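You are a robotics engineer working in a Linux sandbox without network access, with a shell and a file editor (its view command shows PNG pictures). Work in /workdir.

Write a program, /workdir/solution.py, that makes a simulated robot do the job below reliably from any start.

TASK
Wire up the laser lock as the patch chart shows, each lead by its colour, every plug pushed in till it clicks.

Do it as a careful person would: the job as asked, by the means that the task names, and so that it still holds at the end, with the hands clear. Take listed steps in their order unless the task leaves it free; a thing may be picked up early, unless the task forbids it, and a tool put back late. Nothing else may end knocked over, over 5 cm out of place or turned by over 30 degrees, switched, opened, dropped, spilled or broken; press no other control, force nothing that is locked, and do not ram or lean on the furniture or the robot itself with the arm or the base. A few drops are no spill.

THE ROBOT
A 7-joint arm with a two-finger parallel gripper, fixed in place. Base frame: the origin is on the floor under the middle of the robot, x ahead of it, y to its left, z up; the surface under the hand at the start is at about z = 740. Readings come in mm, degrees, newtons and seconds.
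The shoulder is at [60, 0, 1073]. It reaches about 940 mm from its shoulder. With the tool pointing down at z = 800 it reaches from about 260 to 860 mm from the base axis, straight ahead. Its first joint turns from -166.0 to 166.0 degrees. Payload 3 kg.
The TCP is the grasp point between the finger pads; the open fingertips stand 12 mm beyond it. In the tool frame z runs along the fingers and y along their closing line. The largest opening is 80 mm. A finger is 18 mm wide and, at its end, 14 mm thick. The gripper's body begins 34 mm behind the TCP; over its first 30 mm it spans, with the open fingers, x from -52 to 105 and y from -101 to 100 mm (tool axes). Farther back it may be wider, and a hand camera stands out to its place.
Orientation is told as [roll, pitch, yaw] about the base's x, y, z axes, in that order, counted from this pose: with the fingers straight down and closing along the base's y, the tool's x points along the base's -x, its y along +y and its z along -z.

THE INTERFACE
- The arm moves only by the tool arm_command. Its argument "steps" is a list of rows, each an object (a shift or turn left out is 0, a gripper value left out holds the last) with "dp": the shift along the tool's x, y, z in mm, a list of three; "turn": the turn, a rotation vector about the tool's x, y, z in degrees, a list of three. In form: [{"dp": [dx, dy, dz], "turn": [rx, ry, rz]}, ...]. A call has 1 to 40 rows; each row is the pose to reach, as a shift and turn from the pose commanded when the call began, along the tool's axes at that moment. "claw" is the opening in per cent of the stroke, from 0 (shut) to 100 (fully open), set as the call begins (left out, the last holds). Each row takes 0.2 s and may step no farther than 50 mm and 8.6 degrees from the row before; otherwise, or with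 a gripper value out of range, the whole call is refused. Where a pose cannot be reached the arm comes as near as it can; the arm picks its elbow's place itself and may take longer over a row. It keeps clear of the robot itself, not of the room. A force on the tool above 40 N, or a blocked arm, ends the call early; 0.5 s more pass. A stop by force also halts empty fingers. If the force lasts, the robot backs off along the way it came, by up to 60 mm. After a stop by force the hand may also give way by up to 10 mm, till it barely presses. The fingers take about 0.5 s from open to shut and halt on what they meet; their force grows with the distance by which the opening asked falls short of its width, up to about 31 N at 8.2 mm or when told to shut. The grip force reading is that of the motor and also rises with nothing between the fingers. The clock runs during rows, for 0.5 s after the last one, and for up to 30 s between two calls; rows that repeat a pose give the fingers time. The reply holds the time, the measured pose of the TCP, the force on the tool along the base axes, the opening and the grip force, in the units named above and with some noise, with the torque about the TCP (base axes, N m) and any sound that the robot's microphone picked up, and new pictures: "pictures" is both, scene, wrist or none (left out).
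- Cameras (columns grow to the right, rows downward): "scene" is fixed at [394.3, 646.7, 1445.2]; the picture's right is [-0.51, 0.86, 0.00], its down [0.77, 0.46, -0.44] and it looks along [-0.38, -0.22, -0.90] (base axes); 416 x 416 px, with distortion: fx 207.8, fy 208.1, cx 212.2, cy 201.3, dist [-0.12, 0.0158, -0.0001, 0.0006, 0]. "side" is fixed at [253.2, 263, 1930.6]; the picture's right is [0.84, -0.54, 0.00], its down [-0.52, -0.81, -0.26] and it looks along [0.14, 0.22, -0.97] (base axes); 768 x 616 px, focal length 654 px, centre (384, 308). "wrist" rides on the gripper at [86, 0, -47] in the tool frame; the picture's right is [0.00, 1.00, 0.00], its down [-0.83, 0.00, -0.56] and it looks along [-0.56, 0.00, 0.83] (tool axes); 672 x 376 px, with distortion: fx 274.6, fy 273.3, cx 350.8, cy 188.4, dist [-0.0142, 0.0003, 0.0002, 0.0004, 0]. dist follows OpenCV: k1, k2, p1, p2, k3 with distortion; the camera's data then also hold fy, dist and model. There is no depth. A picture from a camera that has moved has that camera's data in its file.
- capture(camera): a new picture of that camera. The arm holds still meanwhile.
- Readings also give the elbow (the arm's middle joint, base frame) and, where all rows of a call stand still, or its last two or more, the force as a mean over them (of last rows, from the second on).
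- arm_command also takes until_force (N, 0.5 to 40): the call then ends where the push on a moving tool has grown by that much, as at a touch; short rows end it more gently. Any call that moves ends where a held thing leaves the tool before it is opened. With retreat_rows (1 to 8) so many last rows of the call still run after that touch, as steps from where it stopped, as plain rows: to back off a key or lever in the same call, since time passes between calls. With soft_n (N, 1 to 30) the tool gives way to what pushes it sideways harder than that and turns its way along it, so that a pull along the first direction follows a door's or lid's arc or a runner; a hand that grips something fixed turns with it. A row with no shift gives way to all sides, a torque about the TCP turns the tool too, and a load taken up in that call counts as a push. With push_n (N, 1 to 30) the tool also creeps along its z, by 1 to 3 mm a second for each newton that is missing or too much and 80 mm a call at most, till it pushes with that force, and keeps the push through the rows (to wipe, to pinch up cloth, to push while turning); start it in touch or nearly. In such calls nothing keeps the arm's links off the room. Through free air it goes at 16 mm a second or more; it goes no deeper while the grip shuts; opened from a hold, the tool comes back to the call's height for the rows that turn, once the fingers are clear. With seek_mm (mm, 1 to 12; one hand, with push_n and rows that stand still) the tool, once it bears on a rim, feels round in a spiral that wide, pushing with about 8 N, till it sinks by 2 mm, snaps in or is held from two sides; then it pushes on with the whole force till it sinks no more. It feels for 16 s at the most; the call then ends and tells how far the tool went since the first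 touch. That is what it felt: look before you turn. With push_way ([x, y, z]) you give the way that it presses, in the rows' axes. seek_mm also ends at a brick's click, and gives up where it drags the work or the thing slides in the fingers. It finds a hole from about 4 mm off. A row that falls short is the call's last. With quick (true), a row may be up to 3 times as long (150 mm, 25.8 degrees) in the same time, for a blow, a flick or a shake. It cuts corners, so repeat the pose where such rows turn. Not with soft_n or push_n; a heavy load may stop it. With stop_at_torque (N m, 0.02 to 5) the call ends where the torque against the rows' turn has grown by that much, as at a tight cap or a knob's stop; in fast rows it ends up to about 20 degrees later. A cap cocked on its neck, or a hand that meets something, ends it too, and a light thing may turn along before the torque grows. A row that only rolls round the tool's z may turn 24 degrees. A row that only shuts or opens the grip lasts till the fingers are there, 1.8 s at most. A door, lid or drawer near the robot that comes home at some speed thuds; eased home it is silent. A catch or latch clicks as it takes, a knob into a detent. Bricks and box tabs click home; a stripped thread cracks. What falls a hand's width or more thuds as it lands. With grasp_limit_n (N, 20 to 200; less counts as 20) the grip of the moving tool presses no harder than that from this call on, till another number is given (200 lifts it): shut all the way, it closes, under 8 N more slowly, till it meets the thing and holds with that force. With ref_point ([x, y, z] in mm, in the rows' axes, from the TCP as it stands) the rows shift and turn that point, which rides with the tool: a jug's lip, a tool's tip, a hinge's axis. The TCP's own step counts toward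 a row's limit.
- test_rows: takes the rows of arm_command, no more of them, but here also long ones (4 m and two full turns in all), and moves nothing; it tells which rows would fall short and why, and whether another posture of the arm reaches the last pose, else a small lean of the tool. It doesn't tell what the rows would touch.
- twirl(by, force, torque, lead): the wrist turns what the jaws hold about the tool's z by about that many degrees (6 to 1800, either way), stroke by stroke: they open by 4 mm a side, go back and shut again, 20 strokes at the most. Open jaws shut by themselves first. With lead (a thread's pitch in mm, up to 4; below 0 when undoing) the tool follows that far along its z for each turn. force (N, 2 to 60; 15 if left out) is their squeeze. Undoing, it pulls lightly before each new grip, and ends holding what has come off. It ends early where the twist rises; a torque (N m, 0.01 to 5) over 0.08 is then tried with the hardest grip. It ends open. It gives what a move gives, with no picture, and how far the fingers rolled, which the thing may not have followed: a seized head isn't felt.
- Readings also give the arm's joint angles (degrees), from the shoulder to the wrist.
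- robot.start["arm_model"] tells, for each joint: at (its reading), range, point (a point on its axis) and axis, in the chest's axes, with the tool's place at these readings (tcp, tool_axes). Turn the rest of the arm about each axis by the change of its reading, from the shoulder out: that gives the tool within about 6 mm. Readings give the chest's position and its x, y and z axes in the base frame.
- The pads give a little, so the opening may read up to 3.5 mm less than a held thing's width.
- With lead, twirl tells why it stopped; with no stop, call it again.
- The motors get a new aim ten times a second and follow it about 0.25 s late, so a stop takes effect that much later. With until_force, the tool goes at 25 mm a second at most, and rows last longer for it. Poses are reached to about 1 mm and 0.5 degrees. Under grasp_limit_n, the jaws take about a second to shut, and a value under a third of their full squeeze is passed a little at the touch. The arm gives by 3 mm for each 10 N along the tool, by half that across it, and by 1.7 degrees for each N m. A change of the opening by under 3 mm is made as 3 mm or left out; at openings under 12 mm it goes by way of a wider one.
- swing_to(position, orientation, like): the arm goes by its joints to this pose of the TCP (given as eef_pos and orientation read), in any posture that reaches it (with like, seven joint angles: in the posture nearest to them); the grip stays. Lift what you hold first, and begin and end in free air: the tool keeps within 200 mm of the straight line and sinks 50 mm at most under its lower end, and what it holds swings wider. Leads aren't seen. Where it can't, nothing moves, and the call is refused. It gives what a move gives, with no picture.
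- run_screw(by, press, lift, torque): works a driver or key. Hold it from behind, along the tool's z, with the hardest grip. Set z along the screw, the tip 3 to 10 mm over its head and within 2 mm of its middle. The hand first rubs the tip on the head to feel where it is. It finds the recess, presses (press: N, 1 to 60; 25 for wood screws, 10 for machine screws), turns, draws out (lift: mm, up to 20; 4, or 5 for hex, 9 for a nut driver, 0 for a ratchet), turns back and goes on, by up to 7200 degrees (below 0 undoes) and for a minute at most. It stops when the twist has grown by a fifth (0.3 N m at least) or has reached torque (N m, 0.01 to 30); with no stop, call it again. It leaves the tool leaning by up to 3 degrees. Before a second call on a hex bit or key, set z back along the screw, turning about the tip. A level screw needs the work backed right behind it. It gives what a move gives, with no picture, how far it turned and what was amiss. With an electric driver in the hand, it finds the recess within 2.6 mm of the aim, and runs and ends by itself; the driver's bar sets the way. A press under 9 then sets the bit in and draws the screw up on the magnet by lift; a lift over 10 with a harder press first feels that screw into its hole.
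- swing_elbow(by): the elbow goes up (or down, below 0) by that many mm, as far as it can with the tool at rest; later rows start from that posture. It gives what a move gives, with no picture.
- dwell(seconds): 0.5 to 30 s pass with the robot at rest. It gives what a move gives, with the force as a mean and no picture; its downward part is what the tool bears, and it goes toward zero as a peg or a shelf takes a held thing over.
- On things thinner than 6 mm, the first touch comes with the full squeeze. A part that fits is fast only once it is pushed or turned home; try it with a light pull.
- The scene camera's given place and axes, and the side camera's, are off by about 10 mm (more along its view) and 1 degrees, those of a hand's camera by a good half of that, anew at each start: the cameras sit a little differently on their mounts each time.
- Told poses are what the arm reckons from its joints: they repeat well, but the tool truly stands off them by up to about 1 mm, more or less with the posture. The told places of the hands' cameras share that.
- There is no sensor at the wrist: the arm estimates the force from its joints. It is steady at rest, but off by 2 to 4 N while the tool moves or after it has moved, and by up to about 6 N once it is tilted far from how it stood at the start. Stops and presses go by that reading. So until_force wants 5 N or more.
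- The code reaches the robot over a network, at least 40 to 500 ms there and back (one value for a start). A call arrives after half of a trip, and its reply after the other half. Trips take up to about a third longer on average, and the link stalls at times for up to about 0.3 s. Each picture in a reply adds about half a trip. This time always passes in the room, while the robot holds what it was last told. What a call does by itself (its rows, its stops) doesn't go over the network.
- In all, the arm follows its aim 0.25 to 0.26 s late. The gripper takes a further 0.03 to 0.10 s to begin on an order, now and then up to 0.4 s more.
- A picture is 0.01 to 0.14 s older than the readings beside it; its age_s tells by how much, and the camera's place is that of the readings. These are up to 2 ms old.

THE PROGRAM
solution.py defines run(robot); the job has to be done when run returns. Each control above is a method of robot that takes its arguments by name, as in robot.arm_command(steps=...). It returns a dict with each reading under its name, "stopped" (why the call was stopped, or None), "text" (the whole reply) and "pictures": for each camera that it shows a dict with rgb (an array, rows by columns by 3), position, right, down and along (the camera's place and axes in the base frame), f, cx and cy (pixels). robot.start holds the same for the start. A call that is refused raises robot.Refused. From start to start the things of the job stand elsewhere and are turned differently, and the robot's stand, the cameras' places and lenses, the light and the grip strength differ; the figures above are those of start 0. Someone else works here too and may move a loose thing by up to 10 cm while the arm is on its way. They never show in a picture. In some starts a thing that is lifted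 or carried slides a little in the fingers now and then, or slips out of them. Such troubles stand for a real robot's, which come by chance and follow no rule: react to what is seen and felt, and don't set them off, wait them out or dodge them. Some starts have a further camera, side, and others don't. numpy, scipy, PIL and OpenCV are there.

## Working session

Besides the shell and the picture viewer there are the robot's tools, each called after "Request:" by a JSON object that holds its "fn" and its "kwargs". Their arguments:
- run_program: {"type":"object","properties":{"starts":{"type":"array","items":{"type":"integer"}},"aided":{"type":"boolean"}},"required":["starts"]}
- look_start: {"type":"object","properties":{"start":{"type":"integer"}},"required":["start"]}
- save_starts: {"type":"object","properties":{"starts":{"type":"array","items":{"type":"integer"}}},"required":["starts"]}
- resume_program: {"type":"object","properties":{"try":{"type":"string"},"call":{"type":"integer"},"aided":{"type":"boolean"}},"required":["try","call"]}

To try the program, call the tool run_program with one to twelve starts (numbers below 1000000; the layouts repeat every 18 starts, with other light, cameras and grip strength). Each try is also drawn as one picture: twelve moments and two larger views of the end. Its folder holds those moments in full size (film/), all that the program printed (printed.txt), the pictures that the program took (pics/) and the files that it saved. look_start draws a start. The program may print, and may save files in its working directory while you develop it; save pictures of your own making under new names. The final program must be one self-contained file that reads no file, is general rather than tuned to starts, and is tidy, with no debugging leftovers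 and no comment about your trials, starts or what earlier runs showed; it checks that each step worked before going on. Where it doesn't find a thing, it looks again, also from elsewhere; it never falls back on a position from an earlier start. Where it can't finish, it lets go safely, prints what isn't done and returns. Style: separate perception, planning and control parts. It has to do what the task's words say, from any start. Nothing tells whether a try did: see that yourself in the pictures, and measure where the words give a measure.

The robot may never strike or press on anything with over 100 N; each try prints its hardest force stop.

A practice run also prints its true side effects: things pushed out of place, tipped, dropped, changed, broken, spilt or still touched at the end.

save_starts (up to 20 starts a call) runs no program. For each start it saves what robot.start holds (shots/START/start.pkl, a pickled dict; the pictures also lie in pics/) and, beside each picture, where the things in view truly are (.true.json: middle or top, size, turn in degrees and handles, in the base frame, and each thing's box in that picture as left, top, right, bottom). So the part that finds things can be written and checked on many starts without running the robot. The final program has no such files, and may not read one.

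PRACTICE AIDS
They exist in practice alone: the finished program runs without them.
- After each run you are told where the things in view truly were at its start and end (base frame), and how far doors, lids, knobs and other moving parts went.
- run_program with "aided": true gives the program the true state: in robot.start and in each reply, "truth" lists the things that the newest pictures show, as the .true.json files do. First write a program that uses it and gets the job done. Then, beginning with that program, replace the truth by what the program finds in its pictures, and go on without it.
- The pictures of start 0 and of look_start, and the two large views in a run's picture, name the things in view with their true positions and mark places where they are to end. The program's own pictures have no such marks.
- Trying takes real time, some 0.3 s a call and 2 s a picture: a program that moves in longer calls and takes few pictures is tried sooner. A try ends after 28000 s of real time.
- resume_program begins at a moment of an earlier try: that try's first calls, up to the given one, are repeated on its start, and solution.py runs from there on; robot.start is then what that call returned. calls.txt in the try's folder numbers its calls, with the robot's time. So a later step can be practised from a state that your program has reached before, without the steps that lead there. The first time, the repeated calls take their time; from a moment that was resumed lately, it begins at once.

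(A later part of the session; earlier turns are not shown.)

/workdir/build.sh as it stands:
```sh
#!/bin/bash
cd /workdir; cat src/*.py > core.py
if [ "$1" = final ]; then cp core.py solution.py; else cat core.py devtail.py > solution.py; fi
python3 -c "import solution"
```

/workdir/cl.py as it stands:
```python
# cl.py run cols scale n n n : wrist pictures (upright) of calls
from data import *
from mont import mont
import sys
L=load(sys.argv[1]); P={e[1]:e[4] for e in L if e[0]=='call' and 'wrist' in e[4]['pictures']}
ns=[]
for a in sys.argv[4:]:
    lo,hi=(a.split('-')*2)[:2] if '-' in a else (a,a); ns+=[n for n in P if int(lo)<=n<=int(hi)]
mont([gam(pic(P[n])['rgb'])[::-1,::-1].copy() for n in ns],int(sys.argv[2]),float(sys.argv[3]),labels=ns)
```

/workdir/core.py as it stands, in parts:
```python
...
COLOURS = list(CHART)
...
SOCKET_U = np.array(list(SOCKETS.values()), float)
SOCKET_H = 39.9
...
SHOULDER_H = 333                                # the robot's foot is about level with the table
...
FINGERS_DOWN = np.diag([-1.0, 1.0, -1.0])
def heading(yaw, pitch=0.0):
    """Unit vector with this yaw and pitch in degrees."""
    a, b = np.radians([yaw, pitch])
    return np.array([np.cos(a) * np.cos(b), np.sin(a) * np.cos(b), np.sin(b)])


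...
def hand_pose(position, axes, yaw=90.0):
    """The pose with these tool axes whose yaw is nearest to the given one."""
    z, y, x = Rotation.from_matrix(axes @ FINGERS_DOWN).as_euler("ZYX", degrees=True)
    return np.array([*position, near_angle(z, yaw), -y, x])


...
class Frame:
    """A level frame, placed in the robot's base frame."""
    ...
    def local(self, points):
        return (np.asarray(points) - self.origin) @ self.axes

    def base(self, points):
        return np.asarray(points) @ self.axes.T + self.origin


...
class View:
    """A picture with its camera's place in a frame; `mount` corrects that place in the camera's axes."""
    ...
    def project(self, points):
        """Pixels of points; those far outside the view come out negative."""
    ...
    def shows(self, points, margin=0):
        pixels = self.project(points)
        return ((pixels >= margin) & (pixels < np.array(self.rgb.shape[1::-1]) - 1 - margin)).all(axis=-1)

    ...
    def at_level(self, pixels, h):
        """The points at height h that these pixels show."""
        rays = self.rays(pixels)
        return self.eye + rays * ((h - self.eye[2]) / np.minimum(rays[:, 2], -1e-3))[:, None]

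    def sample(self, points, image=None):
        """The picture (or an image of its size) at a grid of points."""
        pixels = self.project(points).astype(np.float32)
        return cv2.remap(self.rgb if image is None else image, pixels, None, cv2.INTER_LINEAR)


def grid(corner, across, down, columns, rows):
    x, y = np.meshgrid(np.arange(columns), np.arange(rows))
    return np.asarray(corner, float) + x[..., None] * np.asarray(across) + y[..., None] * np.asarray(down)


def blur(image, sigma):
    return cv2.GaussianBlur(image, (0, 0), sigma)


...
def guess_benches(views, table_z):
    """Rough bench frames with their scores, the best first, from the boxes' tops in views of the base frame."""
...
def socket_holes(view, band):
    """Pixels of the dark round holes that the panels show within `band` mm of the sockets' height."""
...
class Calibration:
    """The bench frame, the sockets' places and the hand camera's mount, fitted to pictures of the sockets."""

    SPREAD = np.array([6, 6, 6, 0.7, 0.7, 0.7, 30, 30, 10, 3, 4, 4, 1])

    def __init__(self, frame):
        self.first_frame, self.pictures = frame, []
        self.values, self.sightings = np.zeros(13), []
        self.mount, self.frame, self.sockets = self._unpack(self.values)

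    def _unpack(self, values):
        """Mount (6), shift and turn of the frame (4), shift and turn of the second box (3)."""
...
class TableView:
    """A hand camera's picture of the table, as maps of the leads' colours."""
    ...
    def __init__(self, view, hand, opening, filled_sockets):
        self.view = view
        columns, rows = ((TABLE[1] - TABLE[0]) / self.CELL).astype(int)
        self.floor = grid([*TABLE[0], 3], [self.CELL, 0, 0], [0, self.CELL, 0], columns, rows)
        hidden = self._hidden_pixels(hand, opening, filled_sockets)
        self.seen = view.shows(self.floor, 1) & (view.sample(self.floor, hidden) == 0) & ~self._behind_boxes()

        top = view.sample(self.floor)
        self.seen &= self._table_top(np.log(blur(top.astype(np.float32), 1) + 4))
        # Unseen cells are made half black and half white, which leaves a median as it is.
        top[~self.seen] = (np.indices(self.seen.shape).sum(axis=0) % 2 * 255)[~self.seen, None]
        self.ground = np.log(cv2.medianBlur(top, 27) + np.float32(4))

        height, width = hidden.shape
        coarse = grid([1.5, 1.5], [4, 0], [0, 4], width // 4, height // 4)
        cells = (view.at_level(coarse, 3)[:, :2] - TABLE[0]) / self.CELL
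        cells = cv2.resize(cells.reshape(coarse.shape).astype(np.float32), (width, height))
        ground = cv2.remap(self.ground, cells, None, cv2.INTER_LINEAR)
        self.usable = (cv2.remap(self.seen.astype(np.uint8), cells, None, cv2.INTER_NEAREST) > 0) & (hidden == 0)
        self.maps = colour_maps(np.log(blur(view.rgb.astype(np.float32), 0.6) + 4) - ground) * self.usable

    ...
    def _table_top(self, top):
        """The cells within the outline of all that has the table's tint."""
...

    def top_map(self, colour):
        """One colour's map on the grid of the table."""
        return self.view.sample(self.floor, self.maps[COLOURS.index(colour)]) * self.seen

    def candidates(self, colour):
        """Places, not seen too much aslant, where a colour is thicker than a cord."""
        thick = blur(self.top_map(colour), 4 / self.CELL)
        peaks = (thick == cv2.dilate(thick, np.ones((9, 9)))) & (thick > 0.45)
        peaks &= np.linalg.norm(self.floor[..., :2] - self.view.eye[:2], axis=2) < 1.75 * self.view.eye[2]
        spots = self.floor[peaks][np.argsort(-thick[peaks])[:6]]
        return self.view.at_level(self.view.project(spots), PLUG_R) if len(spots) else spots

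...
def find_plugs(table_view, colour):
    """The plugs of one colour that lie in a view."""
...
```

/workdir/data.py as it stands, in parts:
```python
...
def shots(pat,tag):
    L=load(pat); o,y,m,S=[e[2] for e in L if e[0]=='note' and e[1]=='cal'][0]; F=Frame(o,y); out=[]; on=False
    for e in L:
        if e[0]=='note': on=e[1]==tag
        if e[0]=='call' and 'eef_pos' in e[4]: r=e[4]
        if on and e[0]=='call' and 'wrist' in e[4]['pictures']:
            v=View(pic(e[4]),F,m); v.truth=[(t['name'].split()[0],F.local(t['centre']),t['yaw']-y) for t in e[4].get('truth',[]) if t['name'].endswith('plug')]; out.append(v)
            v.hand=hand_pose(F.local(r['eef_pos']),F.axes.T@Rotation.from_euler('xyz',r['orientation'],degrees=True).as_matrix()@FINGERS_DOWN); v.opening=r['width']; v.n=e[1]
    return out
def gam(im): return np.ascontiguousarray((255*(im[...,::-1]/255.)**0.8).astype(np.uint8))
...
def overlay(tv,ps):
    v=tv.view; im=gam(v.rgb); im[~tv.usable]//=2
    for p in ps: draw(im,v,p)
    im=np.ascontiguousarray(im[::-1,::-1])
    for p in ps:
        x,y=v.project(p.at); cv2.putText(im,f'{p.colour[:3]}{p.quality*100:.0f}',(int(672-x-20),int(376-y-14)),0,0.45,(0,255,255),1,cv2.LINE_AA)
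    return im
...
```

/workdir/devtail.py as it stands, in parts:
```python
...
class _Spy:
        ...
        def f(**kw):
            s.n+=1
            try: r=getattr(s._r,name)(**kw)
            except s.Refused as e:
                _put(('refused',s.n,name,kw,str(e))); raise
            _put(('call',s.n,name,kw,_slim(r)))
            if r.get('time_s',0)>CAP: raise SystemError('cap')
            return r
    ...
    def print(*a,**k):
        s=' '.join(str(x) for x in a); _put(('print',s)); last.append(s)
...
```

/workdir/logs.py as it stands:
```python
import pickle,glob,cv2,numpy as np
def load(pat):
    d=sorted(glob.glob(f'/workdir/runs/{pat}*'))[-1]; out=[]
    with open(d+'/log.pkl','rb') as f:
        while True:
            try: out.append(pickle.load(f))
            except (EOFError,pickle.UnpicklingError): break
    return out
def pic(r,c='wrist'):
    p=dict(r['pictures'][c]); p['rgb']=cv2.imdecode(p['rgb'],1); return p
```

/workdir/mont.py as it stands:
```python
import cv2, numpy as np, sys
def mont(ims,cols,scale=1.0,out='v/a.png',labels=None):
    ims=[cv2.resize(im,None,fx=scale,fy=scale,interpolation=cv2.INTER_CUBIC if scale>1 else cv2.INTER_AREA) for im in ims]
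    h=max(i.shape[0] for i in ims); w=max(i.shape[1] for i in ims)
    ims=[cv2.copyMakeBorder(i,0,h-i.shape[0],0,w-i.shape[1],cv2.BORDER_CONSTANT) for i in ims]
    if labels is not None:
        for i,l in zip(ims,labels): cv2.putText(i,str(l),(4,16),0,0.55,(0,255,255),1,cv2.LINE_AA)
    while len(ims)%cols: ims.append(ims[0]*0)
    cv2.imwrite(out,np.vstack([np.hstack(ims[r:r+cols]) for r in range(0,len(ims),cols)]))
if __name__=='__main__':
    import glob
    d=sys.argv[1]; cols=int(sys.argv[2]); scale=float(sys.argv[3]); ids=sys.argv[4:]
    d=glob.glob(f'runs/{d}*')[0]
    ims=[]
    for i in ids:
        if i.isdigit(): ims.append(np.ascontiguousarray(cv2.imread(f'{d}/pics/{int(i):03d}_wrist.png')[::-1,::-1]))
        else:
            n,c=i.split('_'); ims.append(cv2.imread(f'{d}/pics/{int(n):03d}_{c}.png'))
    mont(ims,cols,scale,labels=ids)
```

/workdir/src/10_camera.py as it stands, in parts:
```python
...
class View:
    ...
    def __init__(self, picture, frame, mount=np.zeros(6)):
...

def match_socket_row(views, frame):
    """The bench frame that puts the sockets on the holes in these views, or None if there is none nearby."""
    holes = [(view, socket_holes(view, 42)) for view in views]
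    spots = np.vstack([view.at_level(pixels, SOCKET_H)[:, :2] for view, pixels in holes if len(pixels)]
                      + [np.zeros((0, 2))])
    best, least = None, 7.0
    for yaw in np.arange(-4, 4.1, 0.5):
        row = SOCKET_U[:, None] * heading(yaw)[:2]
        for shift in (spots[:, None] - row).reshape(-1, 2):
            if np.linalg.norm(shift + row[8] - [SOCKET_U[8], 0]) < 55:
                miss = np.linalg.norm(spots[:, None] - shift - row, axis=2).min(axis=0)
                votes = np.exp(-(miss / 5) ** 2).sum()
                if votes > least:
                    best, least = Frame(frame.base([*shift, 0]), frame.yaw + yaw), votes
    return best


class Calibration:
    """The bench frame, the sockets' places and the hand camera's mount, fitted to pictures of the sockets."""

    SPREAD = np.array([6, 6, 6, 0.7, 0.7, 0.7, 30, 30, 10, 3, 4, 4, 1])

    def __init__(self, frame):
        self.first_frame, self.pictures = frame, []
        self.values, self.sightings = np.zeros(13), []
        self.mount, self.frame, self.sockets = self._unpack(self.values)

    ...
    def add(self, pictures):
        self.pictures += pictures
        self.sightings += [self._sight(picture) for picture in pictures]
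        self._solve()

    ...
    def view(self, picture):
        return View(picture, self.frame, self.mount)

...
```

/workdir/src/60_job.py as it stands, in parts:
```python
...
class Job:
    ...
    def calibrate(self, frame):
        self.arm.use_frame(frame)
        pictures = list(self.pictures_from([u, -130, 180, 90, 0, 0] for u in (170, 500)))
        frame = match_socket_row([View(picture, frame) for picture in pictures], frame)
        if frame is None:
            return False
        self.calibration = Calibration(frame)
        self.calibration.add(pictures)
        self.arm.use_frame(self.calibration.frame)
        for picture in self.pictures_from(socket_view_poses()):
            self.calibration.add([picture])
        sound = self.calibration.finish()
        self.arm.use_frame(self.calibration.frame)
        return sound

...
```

View /workdir/v/b.png

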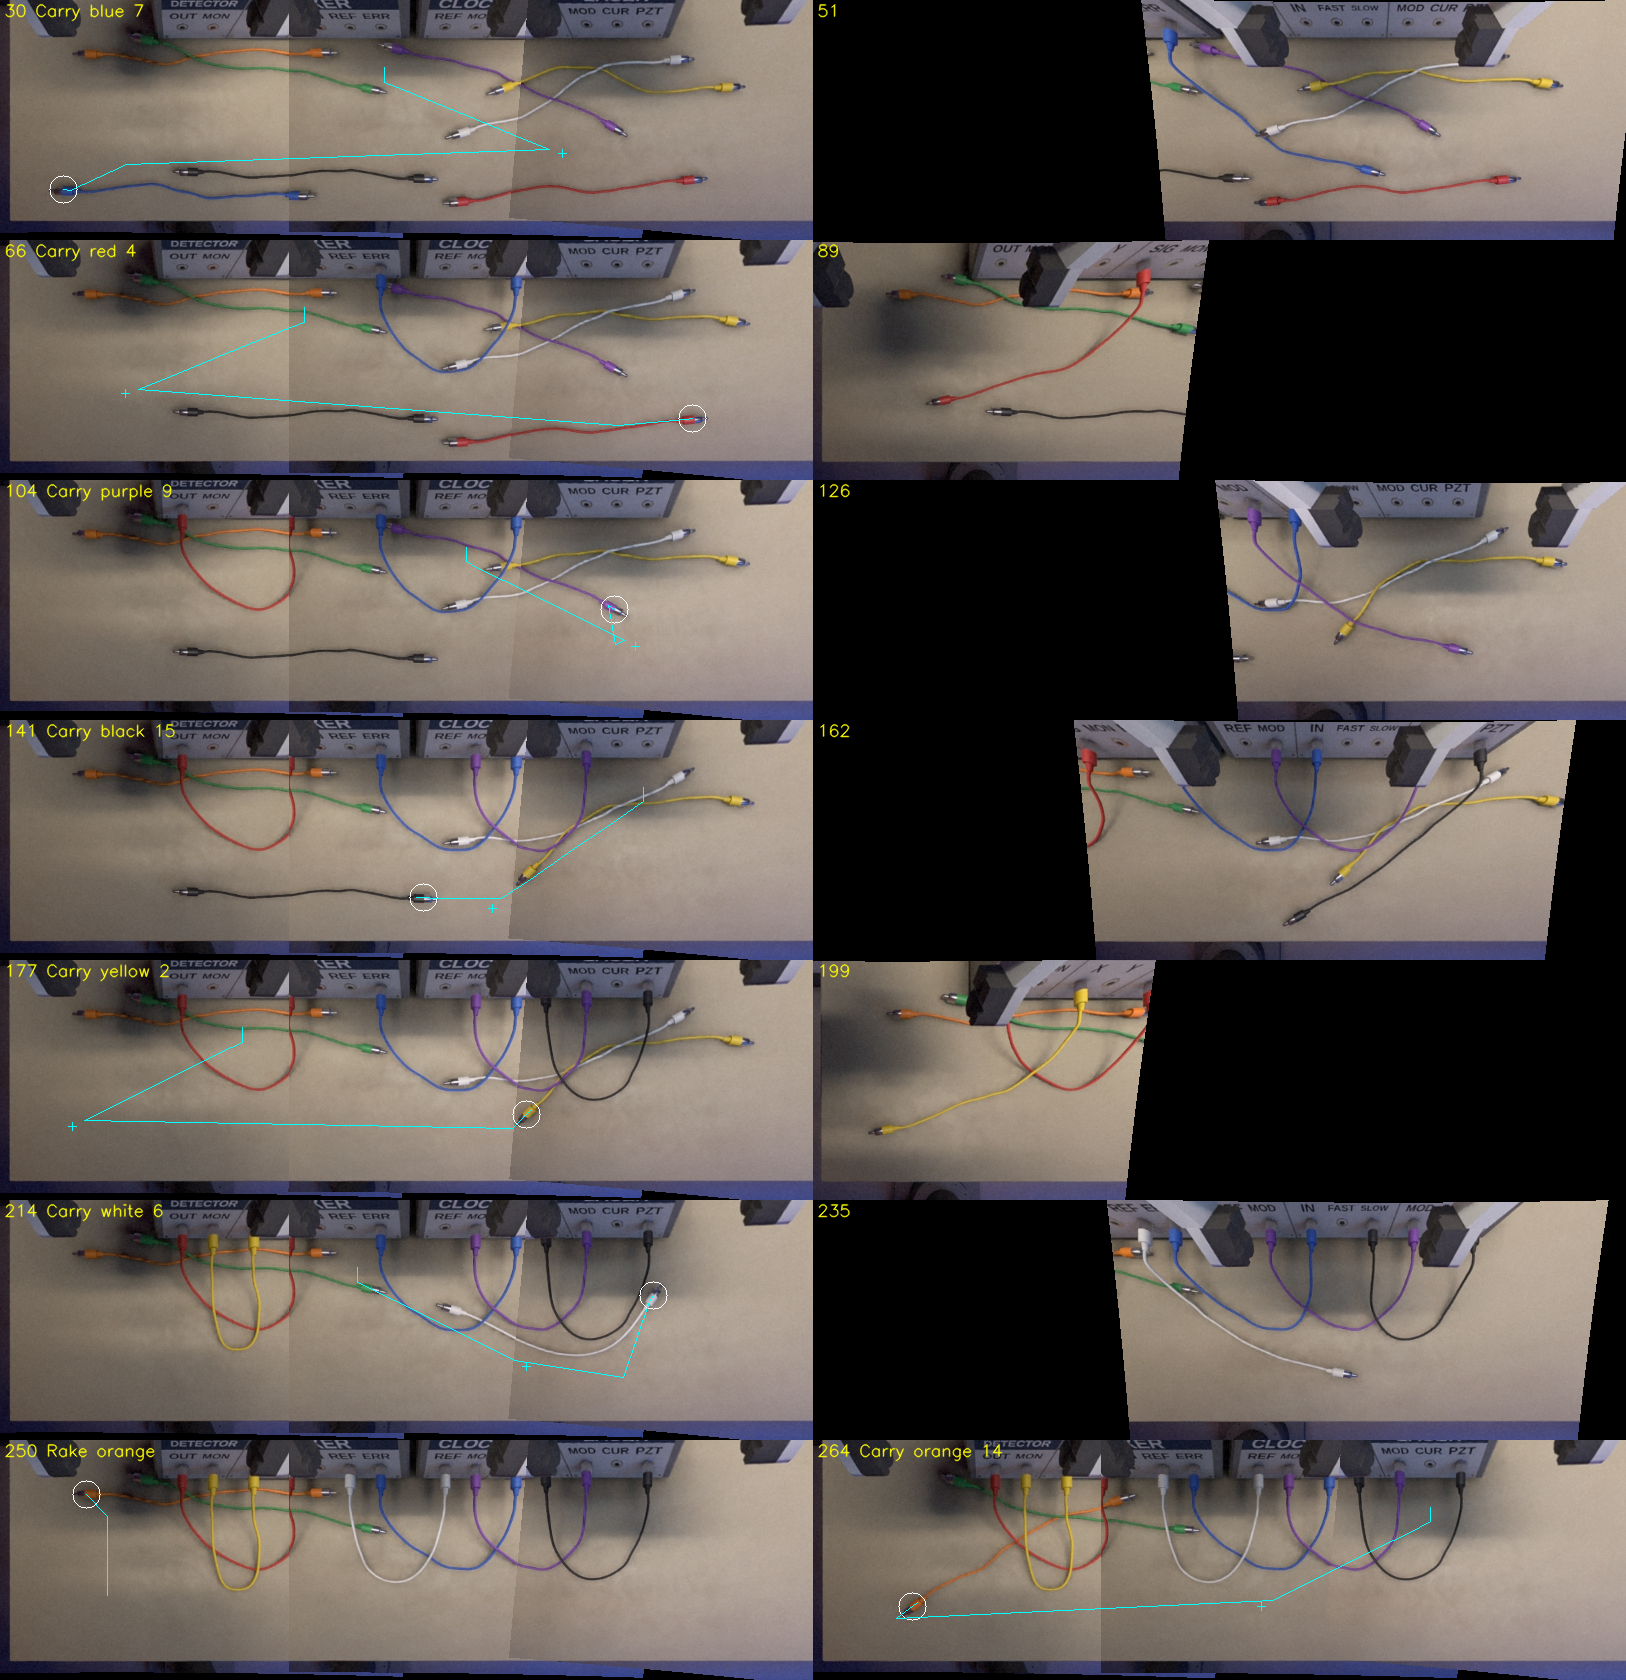

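```bash
cd /workdir; cat > t20.py <<'E'
from data import *
from mont import mont
ims=[];lab=[]
for run,ns in (('014_start147',(184,187,193,215,218,47)),('014_start145',(402,405,411)),('014_start144',(47,79,345))):
    L=load(run); P={e[1]:e[4] for e in L if e[0]=='call' and 'wrist' in e[4]['pictures']}
    for n in ns:
        while n not in P: n+=1
        ims.append(cv2.resize(gam(pic(P[n])['rgb'])[::-1,::-1][40:190,240:400].copy(),None,fx=2.4,fy=2.4,interpolation=cv2.INTER_CUBIC)); lab.append(f'{run[-3:]} {n}')
mont(ims,4,labels=lab)
E
python3 t20.py; cp v/a.png v/b.png; python3 cl.py 014_start149 3 0.7 2 4 6; cp v/a.png v/c.png;  python3 cl.py 014_start146 3 0.7 326-337
```

```text
(no output)
```

View /workdir/v/b.png

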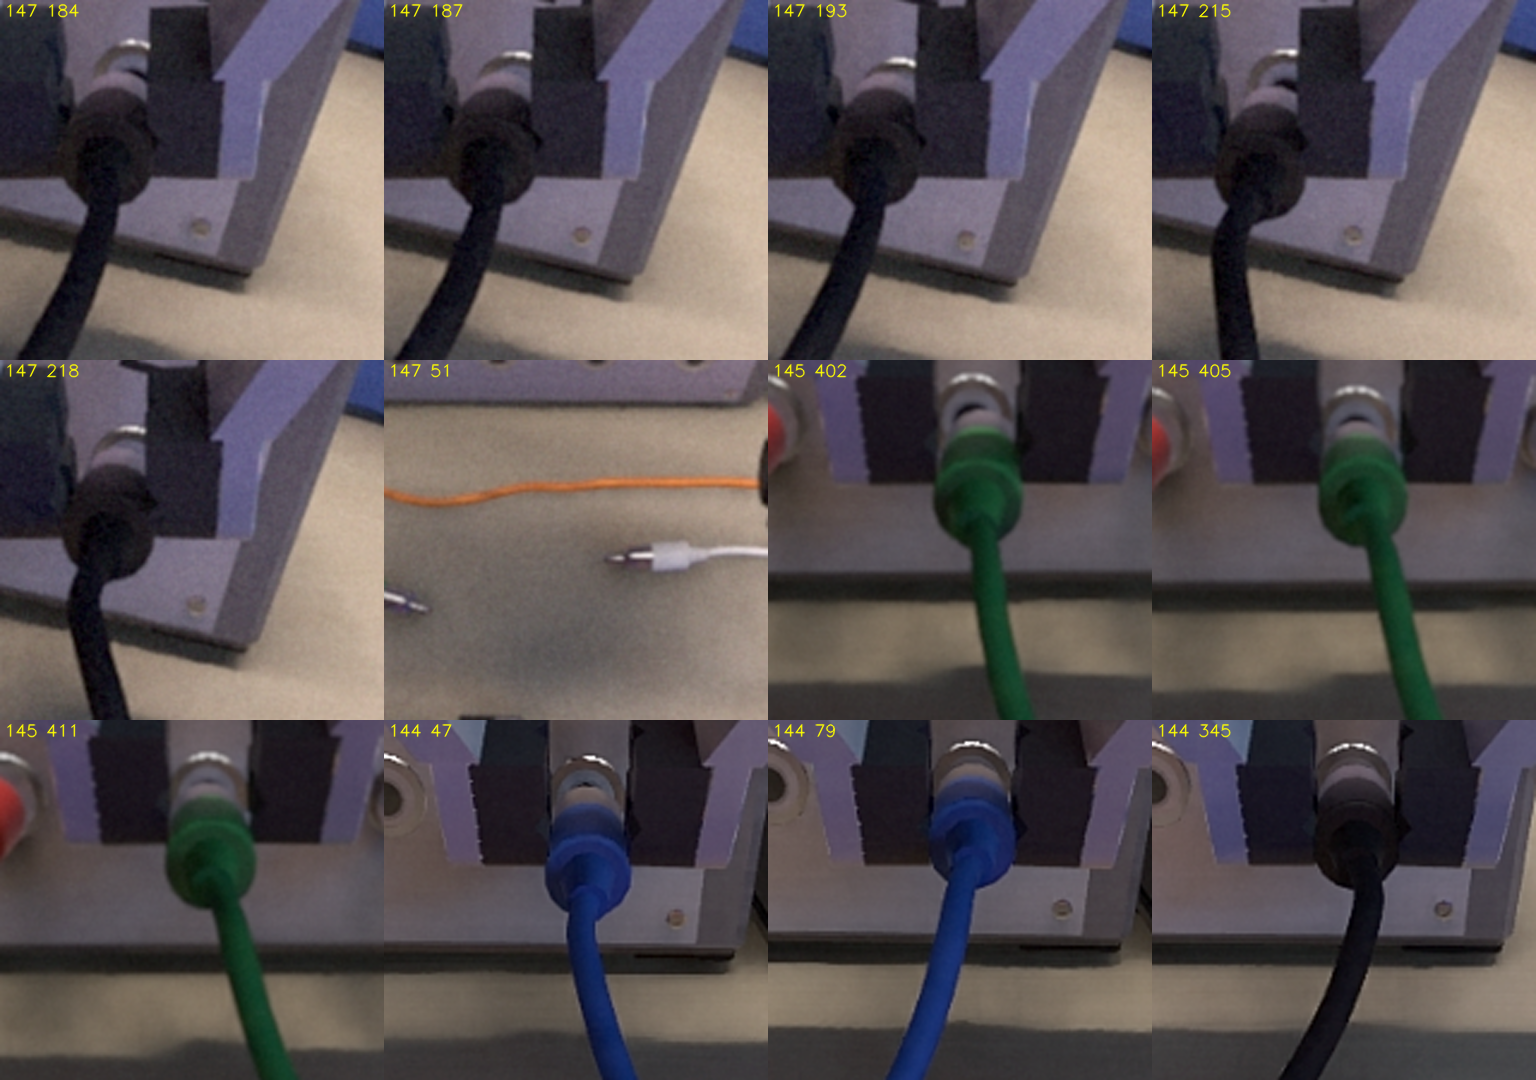

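View /workdir/v/c.png

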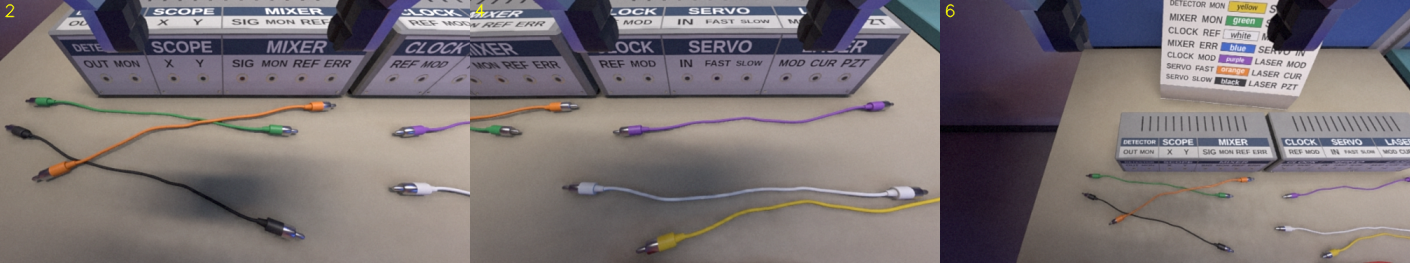

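View /workdir/v/a.png

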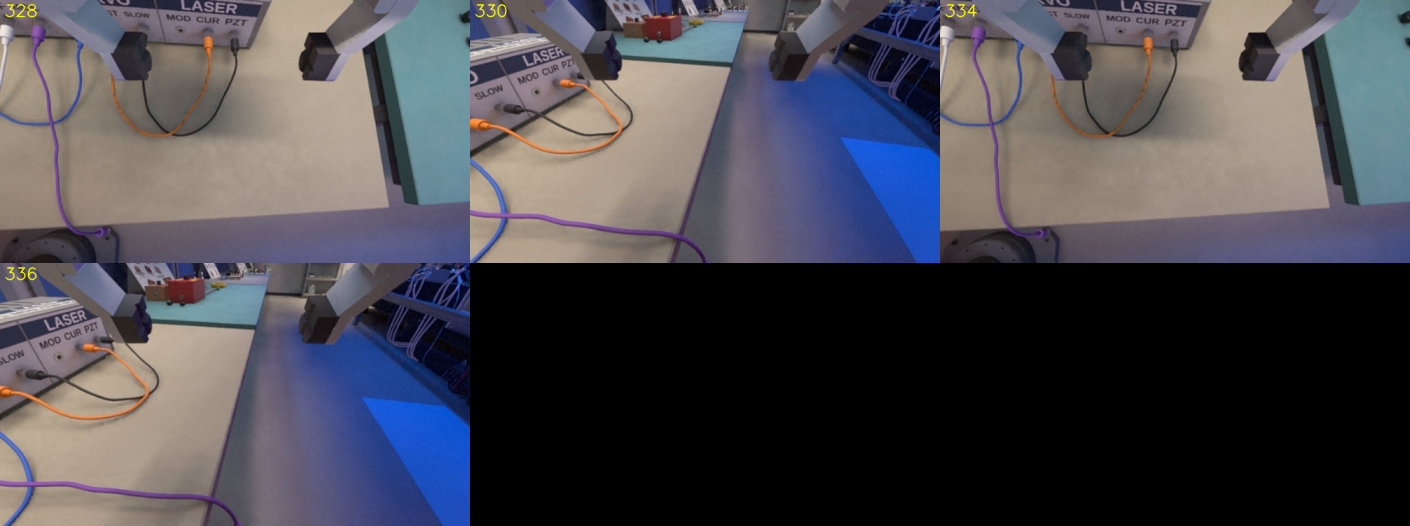

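```bash
cd /workdir; cat > t21.py <<'E'
from data import *
from mont import mont
L=load('014_start149'); st=L[0][1]; tz=st['chest position'][2]-SHOULDER_H
pics=[pic(st,c) for c in st['pictures'] if c!='wrist']
g=guess_benches([View(p,Frame()) for p in pics],tz); print([(round(s,2),f.origin.round(),f.yaw) for s,f in g]); F=g[0][1]
P={e[1]:e[4] for e in L if e[0]=='call' and 'wrist' in e[4]['pictures']}
ims=[]
for n in (2,4):
    v=View(pic(P[n]),F); px=socket_holes(v,42); print(len(px), v.at_level(px,SOCKET_H).round() if len(px) else '')
    cell=.5; band=42; points = grid([-70, 0, SOCKET_H + band + 9], [cell, 0, 0], [0, 0, -cell], 1680, int((2 * band + 18) / cell))
    ims.append(gam(v.sample(points)))
    grey = blur(v.sample(points).astype(np.float32).mean(axis=2), 1); reach=16
    y, x = np.mgrid[-reach:reach + 1, -reach:reach + 1] * cell
    r = np.hypot(x, y)
    hole, rim = r < 2.8, (r > 4.3) & (r < 7.5)
    score = cv2.filter2D(np.log(grey + 5), -1, (rim / rim.sum() - hole / hole.sum()).astype(np.float32))
    peaks = (score == cv2.dilate(score, np.ones((31, 31)))) & (score > 0.3)
    for row, column in np.argwhere(peaks[reach:-reach, reach:-reach]):
        patch = grey[row:row + 2 * reach + 1, column:column + 2 * reach + 1]
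        dark, light = patch[r < 1.5].mean(), np.median(patch[(r > 4) & (r < 5.5)])
        if abs(points[row+reach,column+reach,2]-40)<14: print(points[row+reach,column+reach].round(),'%.2f dark %.0f light %.0f min %.0f'%(score[row+reach,column+reach],dark,light,patch[(r > 5) & (r < 8)].min()))
mont(ims,1)
E
python3 t21.py
```

```text
[(np.float32(0.64), array([360., 428., 740.]), np.float64(-45.0)), (np.float32(0.24), array([1113.,  248.,  740.]), np.float64(-132.0))]
11 [[459.   4.  40.]
 [517.   4.  40.]
 [238.   3.  40.]
 [281.   3.  40.]
 [324.   3.  40.]
 [415.   4.  40.]
 [ 40.   3.  40.]
 [ 96.   3.  40.]
 [139.   3.  40.]
 [195.   3.  40.]
 [ -2.   3.  40.]]
[362.   0.  50.] 0.50 dark 15 light 17 min 14
[-30.   0.  47.] 0.38 dark 52 light 72 min 51
[528.   0.  47.] 1.06 dark 0 light 0 min 0
[454.   0.  43.] 0.84 dark 37 light 104 min 97
[510.   0.  43.] 0.71 dark 47 light 104 min 100
[237.   0.  43.] 0.98 dark 27 light 93 min 89
[280.   0.  43.] 0.89 dark 33 light 96 min 89
[322.   0.  43.] 0.88 dark 34 light 97 min 93
[411.   0.  43.] 0.84 dark 37 light 104 min 97
[42.  0. 42.] 0.88 dark 30 light 82 min 80
[97.  0. 42.] 0.96 dark 27 light 86 min 83
[139.   0.  42.] 1.04 dark 22 light 88 min 86
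[195.   0.  42.] 0.97 dark 26 light 89 min 88
[-0.  0. 42.] 0.85 dark 28 light 80 min 78
11 [[490.   3.  40.]
 [533.   3.  40.]
 [576.   3.  40.]
 [633.   4.  40.]
 [676.   4.  40.]
 [720.   4.  40.]
 [391.   3.  40.]
 [434.   3.  40.]
 [219.   2.  40.]
 [260.   2.  40.]
 [302.   2.  40.]]
[354.   0.  49.] 0.46 dark 16 light 19 min 15
[490.   0.  43.] 0.96 dark 28 light 94 min 90
[532.   0.  43.] 1.08 dark 22 light 96 min 91
[574.   0.  43.] 0.95 dark 30 light 96 min 85
[631.   0.  43.] 1.01 dark 26 light 95 min 89
[674.   0.  43.] 0.89 dark 32 light 94 min 91
[716.   0.  43.] 0.87 dark 34 light 98 min 90
[392.   0.  42.] 0.93 dark 28 light 91 min 88
[434.   0.  42.] 0.99 dark 25 light 91 min 88
[222.   0.  42.] 0.84 dark 29 light 80 min 76
[263.   0.  42.] 0.81 dark 30 light 80 min 75
[304.   0.  42.] 0.86 dark 29 light 81 min 80
[166.   0.  38.] 0.94 dark 0 light 0 min 0
[354.   0.  38.] 0.48 dark 16 light 20 min 15
[747.   0.  32.] 0.31 dark 64 light 73 min 59
```

View /workdir/v/a.png

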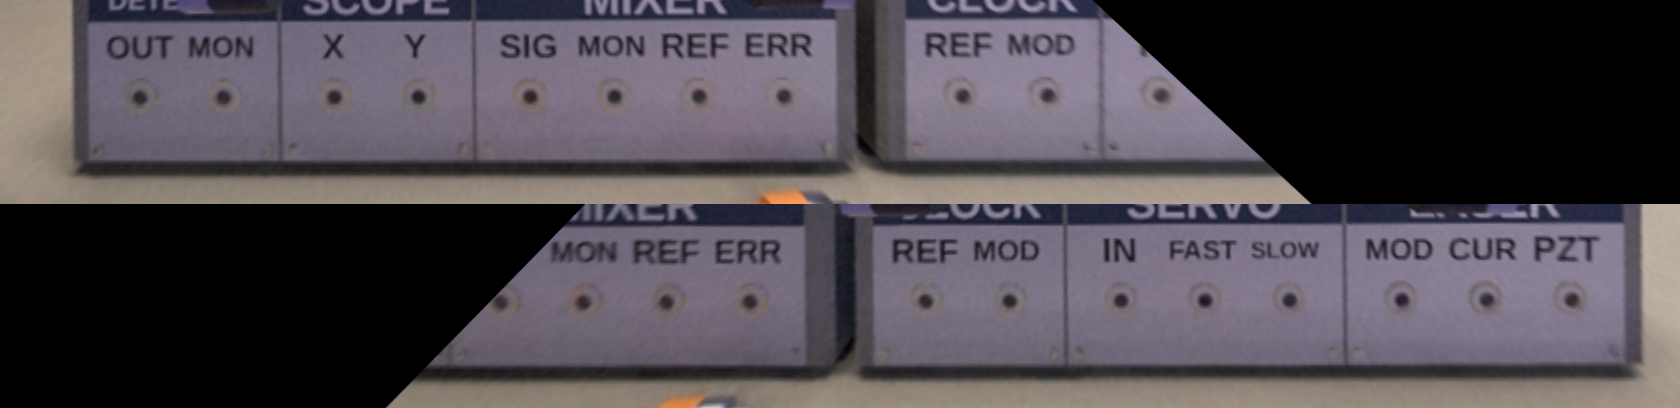

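```bash
cd /workdir; python3 - <<'E'
s=open('src/10_camera.py').read()
a=s.index('def match_socket_row'); b=s.index('class Calibration')
s=s[:a]+'''def match_socket_row(pictures, frame):
    """A calibration that roughly puts the sockets on the holes in these pictures, or None if there is none nearby."""
    holes = [(picture, socket_holes(View(picture, frame), 42)) for picture in pictures]
    best, least = None, 7.0
    for depth, yaw in product(np.arange(-24, 25, 3), np.arange(-4, 4.1, 0.5)):
        mount = np.array([0, 0, depth, 0, 0, 0], float)
        spots = np.vstack([View(picture, frame, mount).at_level(pixels, SOCKET_H)[:, :2]
                           for picture, pixels in holes if len(pixels)] + [np.zeros((0, 2))])
        row = SOCKET_U[:, None] * heading(yaw)[:2]
        shifts = (spots[:, None] - row).reshape(-1, 2)
        for shift in shifts[np.linalg.norm(shifts + row[8] - [SOCKET_U[8], 0], axis=1) < 55]:
            miss = np.linalg.norm(spots[:, None] - shift - row, axis=2).min(axis=1)
            votes = np.exp(-(miss / 5) ** 2).sum()
            if votes > least:
                best, least = Calibration(Frame(frame.base([*shift, 0]), frame.yaw + yaw), mount), votes
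    return best


'''+s[b:]
s=s.replace('''    def __init__(self, frame):
        self.first_frame, self.pictures = frame, []
        self.values, self.sightings = np.zeros(13), []''','''    def __init__(self, frame, mount):
        self.first_frame, self.pictures = frame, []
        self.values, self.sightings = np.r_[mount, np.zeros(7)], []''')
open('src/10_camera.py','w').write(s)
s=open('src/60_job.py').read()
s=s.replace('''        frame = match_socket_row([View(picture, frame) for picture in pictures], frame)
        if frame is None:
            return False
        self.calibration = Calibration(frame)
''','''        self.calibration = match_socket_row(pictures, frame)
        if self.calibration is None:
            return False
''')
open('src/60_job.py','w').write(s)
E
./build.sh; cat > t21.py <<'E'
from data import *
import glob,time,sys
np.set_printoptions(suppress=True,linewidth=200,precision=1)
for d in sorted(glob.glob('runs/01[34]*')):
    L=load(d[5:]); st=L[0][1]; tz=st['chest position'][2]-SHOULDER_H
    g=guess_benches([View(pic(st,c),Frame()) for c in st['pictures'] if c!='wrist'],tz); F=g[0][1]
    P=[]
    for e in L:
        if e[0]=='note': break
        if e[0]=='call' and 'wrist' in e[4]['pictures']: P.append(pic(e[4]))
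    t=time.time(); c=match_socket_row(P[:2],F); t=time.time()-t; m0=c.mount[2]; o0=c.frame.origin; c.add(P[:2]); o1=c.frame.origin; m1=c.mount.copy()
    ref=[e[2] for e in L if e[0]=='note' and e[1]=='cal']
    print(d,round(t,1),m0,m1,[len(s[1]) for s in c.sightings],(Frame(*ref[0][:2]).local([o0,o1]).ravel(),ref[0][2]) if ref else o1)
E
python3 t21.py
cat > t22.py <<'E'
from data import *
from mont import mont
import sys
def tviews(pat,ns):
    L=load(pat); o,y,m,S=[e[2] for e in L if e[0]=='note' and e[1]=='cal'][0]; F=Frame(o,y)
    for e in L:
        if e[0]=='call' and e[1] in ns and 'wrist' in e[4]['pictures']:
            r=e[4]; hand=hand_pose(F.local(r['eef_pos']),F.axes.T@Rotation.from_euler('xyz',r['orientation'],degrees=True).as_matrix()@FINGERS_DOWN)
            yield e[1],TableView(View(pic(r),F,m),hand,r['width'],np.zeros((0,3)))
if __name__=='__main__':
  ims=[]
  for pat,ns in (('014_start144',(182,196)),('014_start145',(115,129))):
    for n,tv in tviews(pat,ns):
        c=tv.candidates('orange'); print(n,tv.view.eye.round(),c.round(),[(p.at.round(),round(p.yaw),round(p.quality,2)) for p in find_plugs(tv,'orange')])
        ims+=[overlay(tv,find_plugs(tv,'orange')),(np.dstack([tv.maps[COLOURS.index('orange')],tv.maps[-1],tv.maps[0]])*255).astype(np.uint8)[::-1,::-1].copy()]
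  mont(ims,4,0.6)
E
python3 t22.py
```

```text
runs/013_start126 0.4 12.0 [-0.  -1.5  2.3  0.1  0.1  0. ] [11, 11] (array([-0.6, -2.2,  0.2, -0.7, -8.7,  6.4]), array([-1.2,  2.4, 12.3,  0.2,  0.1, -0. ]))
runs/013_start129 0.4 6.0 [ 0.  -0.6  1.   0.   0.2  0.1] [11, 12] (array([2.8, 9.1, 0.4, 1.6, 5.5, 3.8]), array([ 1.7, -8.4,  1.3, -0.2,  0.2,  0.2]))
runs/014_start144 0.4 -6.0 [-0.2  0.2 -1.3 -0.  -0.1 -0.5] [11, 12] (array([ 1.2, -0.7,  0.5,  1.8,  0.2, -3.4]), array([ 1.5,  1.7, -4.2, -0.1, -0. , -0.6]))
runs/014_start145 0.5 0.0 [ 0.5  0.1 -1.1 -0.  -0.3  0.1] [12, 11] (array([ 1.1, -0.7,  0.1,  2.5, -0.2, -0. ]), array([ 3.1,  0.8, -1.1,  0.1, -0.3,  0.1]))
runs/014_start146 0.5 -9.0 [ 0.   0.9 -1.8 -0.1  0.1 -0.2] [12, 11] (array([  1.2, -10.1,   0.6,   0.8,  -3.8,  -5.7]), array([ 0.4,  8.4, -4.7,  0.2,  0.1, -0.1]))
runs/014_start147 0.4 -9.0 [ 0.2  1.1 -1.2 -0.1 -0.8  0.2] [10, 11] (array([-15.8, -11.9,   1. , -10.1,  -6.6,  -4.1]), array([-10.2,   8.2,  -0.8,  -0.2,  -0.8,   0.2]))
runs/014_start148 0.4 6.0 [ 0.1 -0.5  1.   0.1 -0.3  0.4] [11, 12] (array([-4.3,  0.1,  0.6, -2.4, -3.1,  3.9]), array([-2.8,  0.1,  5.9,  0.2, -0.2,  0.4]))
runs/014_start149 0.4 15.0 [-0.2 -1.8  1.8  0.2  0.5 -0. ] [11, 11] [355.6 416.  748.7]
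182 [  50. -158.  147.] [[194. -66.   6.]
 [ 40. -49.   6.]
 [257. -68.   6.]] []
196 [  55. -157.  148.] [[ 40. -49.   6.]
 [257. -68.   6.]
 [195. -66.   6.]] []
115 [   1. -159.  156.] [[-14. -56.   6.]
 [203. -80.   6.]] []
129 [   4. -159.  156.] [[-14. -56.   6.]
 [194. -76.   6.]] []
```

View /workdir/v/a.png

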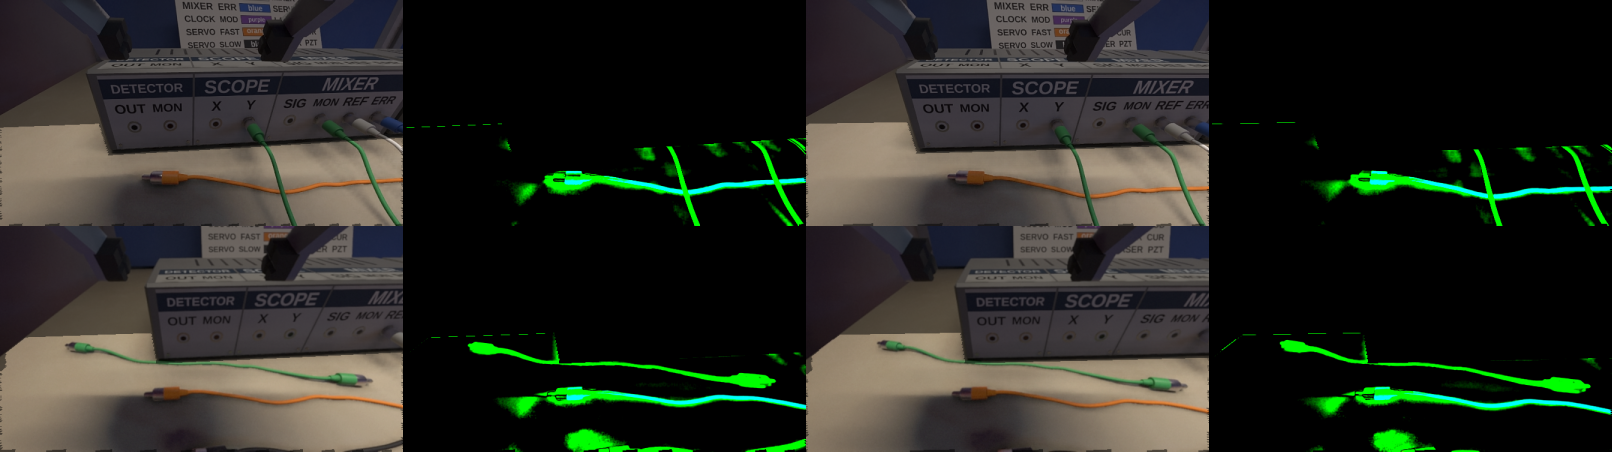

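```bash
cd /workdir; sed -i 's/SPREAD = np.array(\[6, 6, 6, 0.7, 0.7, 0.7, 30, 30, 10, 3, 4, 4, 1\])/SPREAD = np.array([6, 6, 10, 0.7, 0.7, 0.7, 30, 30, 2, 3, 4, 4, 1])/' src/10_camera.py; ./build.sh; python3 t21.py | cut -c1-170; cat > t23.py <<'E'
from t22 import *
import core
np.set_printoptions(suppress=True,linewidth=200,precision=2)
keep={}
_c=core.colour_maps
def spy(c): keep['c']=c; return _c(c)
core.colour_maps=spy
for pat,ns,at in (('014_start144',(182,),[40,-49,6.5]),('014_start145',(115,),[-14,-56,6.5])):
    for n,tv in tviews(pat,ns):
        x,y=tv.view.project(at).round().astype(int); c=keep['c'][y-12:y+13:2,x]; r,g,b=c.T
        print(tv.view.rgb[y-12:y+13:2,x].T); print(np.degrees(np.arctan2((r+g)/2-b,r-g)).round()); print(np.hypot((r+g)/2-b,r-g)); print(np.exp(np.log(tv.view.rgb[y,x]+4.)-keep['c'][y,x]))
E
python3 t23.py
```

```text
runs/013_start126 0.4 12.0 [-0.  -1.9  9.   0.2  0.1  0. ] [11, 11] (array([-0.6, -2.2,  0.2, -0.7, -5.3,  0.5]), array([-1.2,  2.4, 12.3,  0.2,  0.1, -0. ]))
runs/013_start129 0.4 6.0 [ 0.  -1.   4.4  0.1  0.2  0.1] [11, 12] (array([2.8, 9.1, 0.4, 1.6, 7. , 0.6]), array([ 1.7, -8.4,  1.3, -0.2,  0.2,  0.2]))
runs/014_start144 0.4 -6.0 [-0.2  0.6 -5.3 -0.1 -0.1 -0.5] [11, 12] (array([ 1.2, -0.7,  0.5,  1.8, -1.6,  0.3]), array([ 1.5,  1.7, -4.2, -0.1, -0. , -0.6]))
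runs/014_start145 0.5 0.0 [ 0.5 -0.2 -1.6  0.  -0.3  0.1] [12, 11] (array([ 1.1, -0.7,  0.1,  2.5, -0.8,  0.1]), array([ 3.1,  0.8, -1.1,  0.1, -0.3,  0.1]))
runs/014_start146 0.5 -9.0 [ 0.   1.5 -8.5 -0.1  0.1 -0.2] [12, 11] (array([  1.2, -10.1,   0.6,   0.8,  -6.9,   0.3]), array([ 0.4,  8.4, -4.7,  0.2,  0.1, -0.1]))
runs/014_start147 0.4 -9.0 [ 0.2  1.7 -6.3 -0.2 -0.8  0.2] [10, 11] (array([-15.8, -11.9,   1. , -10.1,  -8.6,   0.7]), array([-10.2,   8.2,  -0.8,  -0.2,  -0.8,   0.2]))
runs/014_start148 0.4 6.0 [ 0.1 -0.9  4.4  0.2 -0.3  0.4] [11, 12] (array([-4.3,  0.1,  0.6, -2.4, -1.6,  0.8]), array([-2.8,  0.1,  5.9,  0.2, -0.2,  0.4]))
runs/014_start149 0.4 15.0 [-0.2 -2.9 10.7  0.3  0.5 -0. ] [11, 11] [358.4 418.7 740.4]
[[22 17 13 15 40 59 65 69 74 76 81 91 94]
 [19 16 12  9 18 26 30 34 37 39 43 52 48]
 [19 15 11  8  9  8  7  7  8 10 17 28 22]]
[-117.  162.  142.   45.   55.   64.   68.   74.   79.   83.   84.   91.   79.]
[0.01 0.07 0.08 0.34 1.   1.4  1.53 1.42 1.26 1.02 0.6  0.29 0.5 ]
[40.88 35.73 35.81]
[[26 22 15 21 46 66 69 76 77 77 77 82 95]
 [21 19 14 14 20 31 30 36 37 37 37 40 46]
 [22 19 13 10  8  9  6  9  9  9 10 14 16]]
[-31. 179. 134.  62.  60.  66.  68.  70.  79.  86.  87.  87.  79.]
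[0.04 0.01 0.06 0.42 1.1  1.36 1.57 1.35 1.18 1.07 0.91 0.7  0.75]
[42.25 35.34 33.39]
```

```bash
cd /workdir; cp core.py old_core.py; python3 - <<'E'
s=open('src/20_plugs.py').read()
old=s[s.index("        top = view.sample(self.floor)\n"):s.index("        height, width = hidden.shape")]
new='''        top = np.log(blur(view.sample(self.floor).astype(np.float32), 0.7) + 4)
        self.seen &= self._table_top(top)
        self.ground = self._bare_table(top)

'''
s=s.replace(old,new)
s=s.replace('''    def top_map(self, colour):''','''    def _bare_table(self, top):
        """The table as it would look without the leads: local medians of its brightness and of its tint."""
        code = np.array([[80, 0, 0], [-80, 45, -80], [0, 0, 80]], np.float32)
        offset = np.array([128, 0, 128], np.float32)
        coded = np.clip(top @ code + offset + 0.5, 0, 255).astype(np.uint8)
        # Unseen cells are made half lowest and half highest, which leaves a median as it is.
        coded[~self.seen] = (np.indices(self.seen.shape).sum(axis=0) % 2 * 255)[~self.seen, None]
        return (cv2.medianBlur(coded, 27) - offset) @ np.linalg.inv(code)

    def top_map(self, colour):''')
open('src/20_plugs.py','w').write(s)
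E
./build.sh; python3 t22.py; cat > t24.py <<'E'
# compare detectors old/new against truth on logged pictures
from data import *
import core,old_core,glob,sys
from collections import Counter
res={}
for d in sorted(glob.glob('runs/01[34]*')):
    L=load(d[5:]); c=[e[2] for e in L if e[0]=='note' and e[1]=='cal']
    if not c: continue
    o,y,m,S=c[0]; F=Frame(o,y); on=False;k=0
    for e in L:
        if e[0]=='note': on=True
        if not(on and e[0]=='call' and 'wrist' in e[4]['pictures'] and e[4]['width']>60): continue
        r=e[4]; hand=hand_pose(F.local(r['eef_pos']),F.axes.T@Rotation.from_euler('xyz',r['orientation'],degrees=True).as_matrix()@FINGERS_DOWN); k+=1
        if hand[2]>170 and k%3: continue
        T=[(t['name'].split()[0],F.local(t['centre'])) for t in r.get('truth',[]) if t['name'].endswith('plug')]
        v=View(pic(r),F,m); 
        for name,M in (('old',old_core),('new',core)):
            tv=M.TableView(v,hand,r['width'],S); 
            for col in {t[0] for t in T}:
                tt=[t[1] for t in T if t[0]==col and 0<t[1][2]<15 and v.shows(t[1],40) and np.linalg.norm(t[1][:2]-v.eye[:2])<1.4*v.eye[2] and tv.usable[tuple(v.project(t[1]).astype(int)[::-1])]]
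                if not tt: continue
                ps=M.find_plugs(tv,col)
                for t in tt: res.setdefault((name,col,'hover' if hand[2]<170 else 'survey'),[]).append(max([p.quality for p in ps if np.linalg.norm(p.at-t)<8]+[0]))
for k in sorted(res,key=lambda k:(k[2],k[1],k[0])): q=np.array(res[k]); print(k,len(q),'missed',(q==0).sum(),np.percentile(q[q>0],[5,50]).round(2))
E
time python3 t24.py
```

```text
182 [  50. -158.  147.] [[ 40. -45.   6.]
 [194. -66.   6.]
 [257. -68.   6.]
 [ 71. -47.   6.]] [(array([ 31., -44.,   6.]), 176, np.float64(0.92))]
196 [  55. -157.  148.] [[ 40. -45.   6.]
 [257. -68.   6.]
 [195. -66.   6.]] [(array([ 32., -44.,   6.]), 176, np.float64(0.92))]
115 [   1. -159.  156.] [[-14. -52.   6.]
 [203. -80.   6.]] [(array([-21., -51.,   6.]), 175, np.float64(0.9))]
129 [   4. -159.  156.] [[-14. -52.   6.]
 [194. -76.   6.]
 [153. -68.   6.]] [(array([-22., -51.,   6.]), 175, np.float64(0.88))]
('new', 'blue', 'hover') 22 missed 0 [0.85 0.96]
('old', 'blue', 'hover') 22 missed 0 [0.84 0.96]
('new', 'green', 'hover') 27 missed 0 [0.88 0.93]
('old', 'green', 'hover') 27 missed 0 [0.87 0.93]
('new', 'red', 'hover') 28 missed 0 [0.87 0.94]
('old', 'red', 'hover') 28 missed 0 [0.86 0.94]
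('new', 'white', 'hover') 25 missed 0 [0.75 0.82]
('old', 'white', 'hover') 25 missed 0 [0.73 0.82]
('new', 'yellow', 'hover') 32 missed 1 [0.88 0.94]
('old', 'yellow', 'hover') 32 missed 0 [0.87 0.94]
('new', 'blue', 'survey') 30 missed 0 [0.85 0.92]
('old', 'blue', 'survey') 30 missed 0 [0.84 0.91]
('new', 'green', 'survey') 72 missed 1 [0.74 0.9 ]
('old', 'green', 'survey') 72 missed 1 [0.76 0.9 ]
('new', 'purple', 'survey') 3 missed 0 [0.7 0.7]
('old', 'purple', 'survey') 3 missed 0 [0.68 0.69]
('new', 'red', 'survey') 48 missed 0 [0.84 0.92]
('old', 'red', 'survey') 48 missed 0 [0.83 0.92]
('new', 'white', 'survey') 41 missed 0 [0.75 0.81]
('old', 'white', 'survey') 41 missed 0 [0.75 0.82]
('new', 'yellow', 'survey') 53 missed 0 [0.84 0.93]
('old', 'yellow', 'survey') 53 missed 0 [0.83 0.93]
real	1m4.872s
user	1m6.130s
sys	0m1.281s
```

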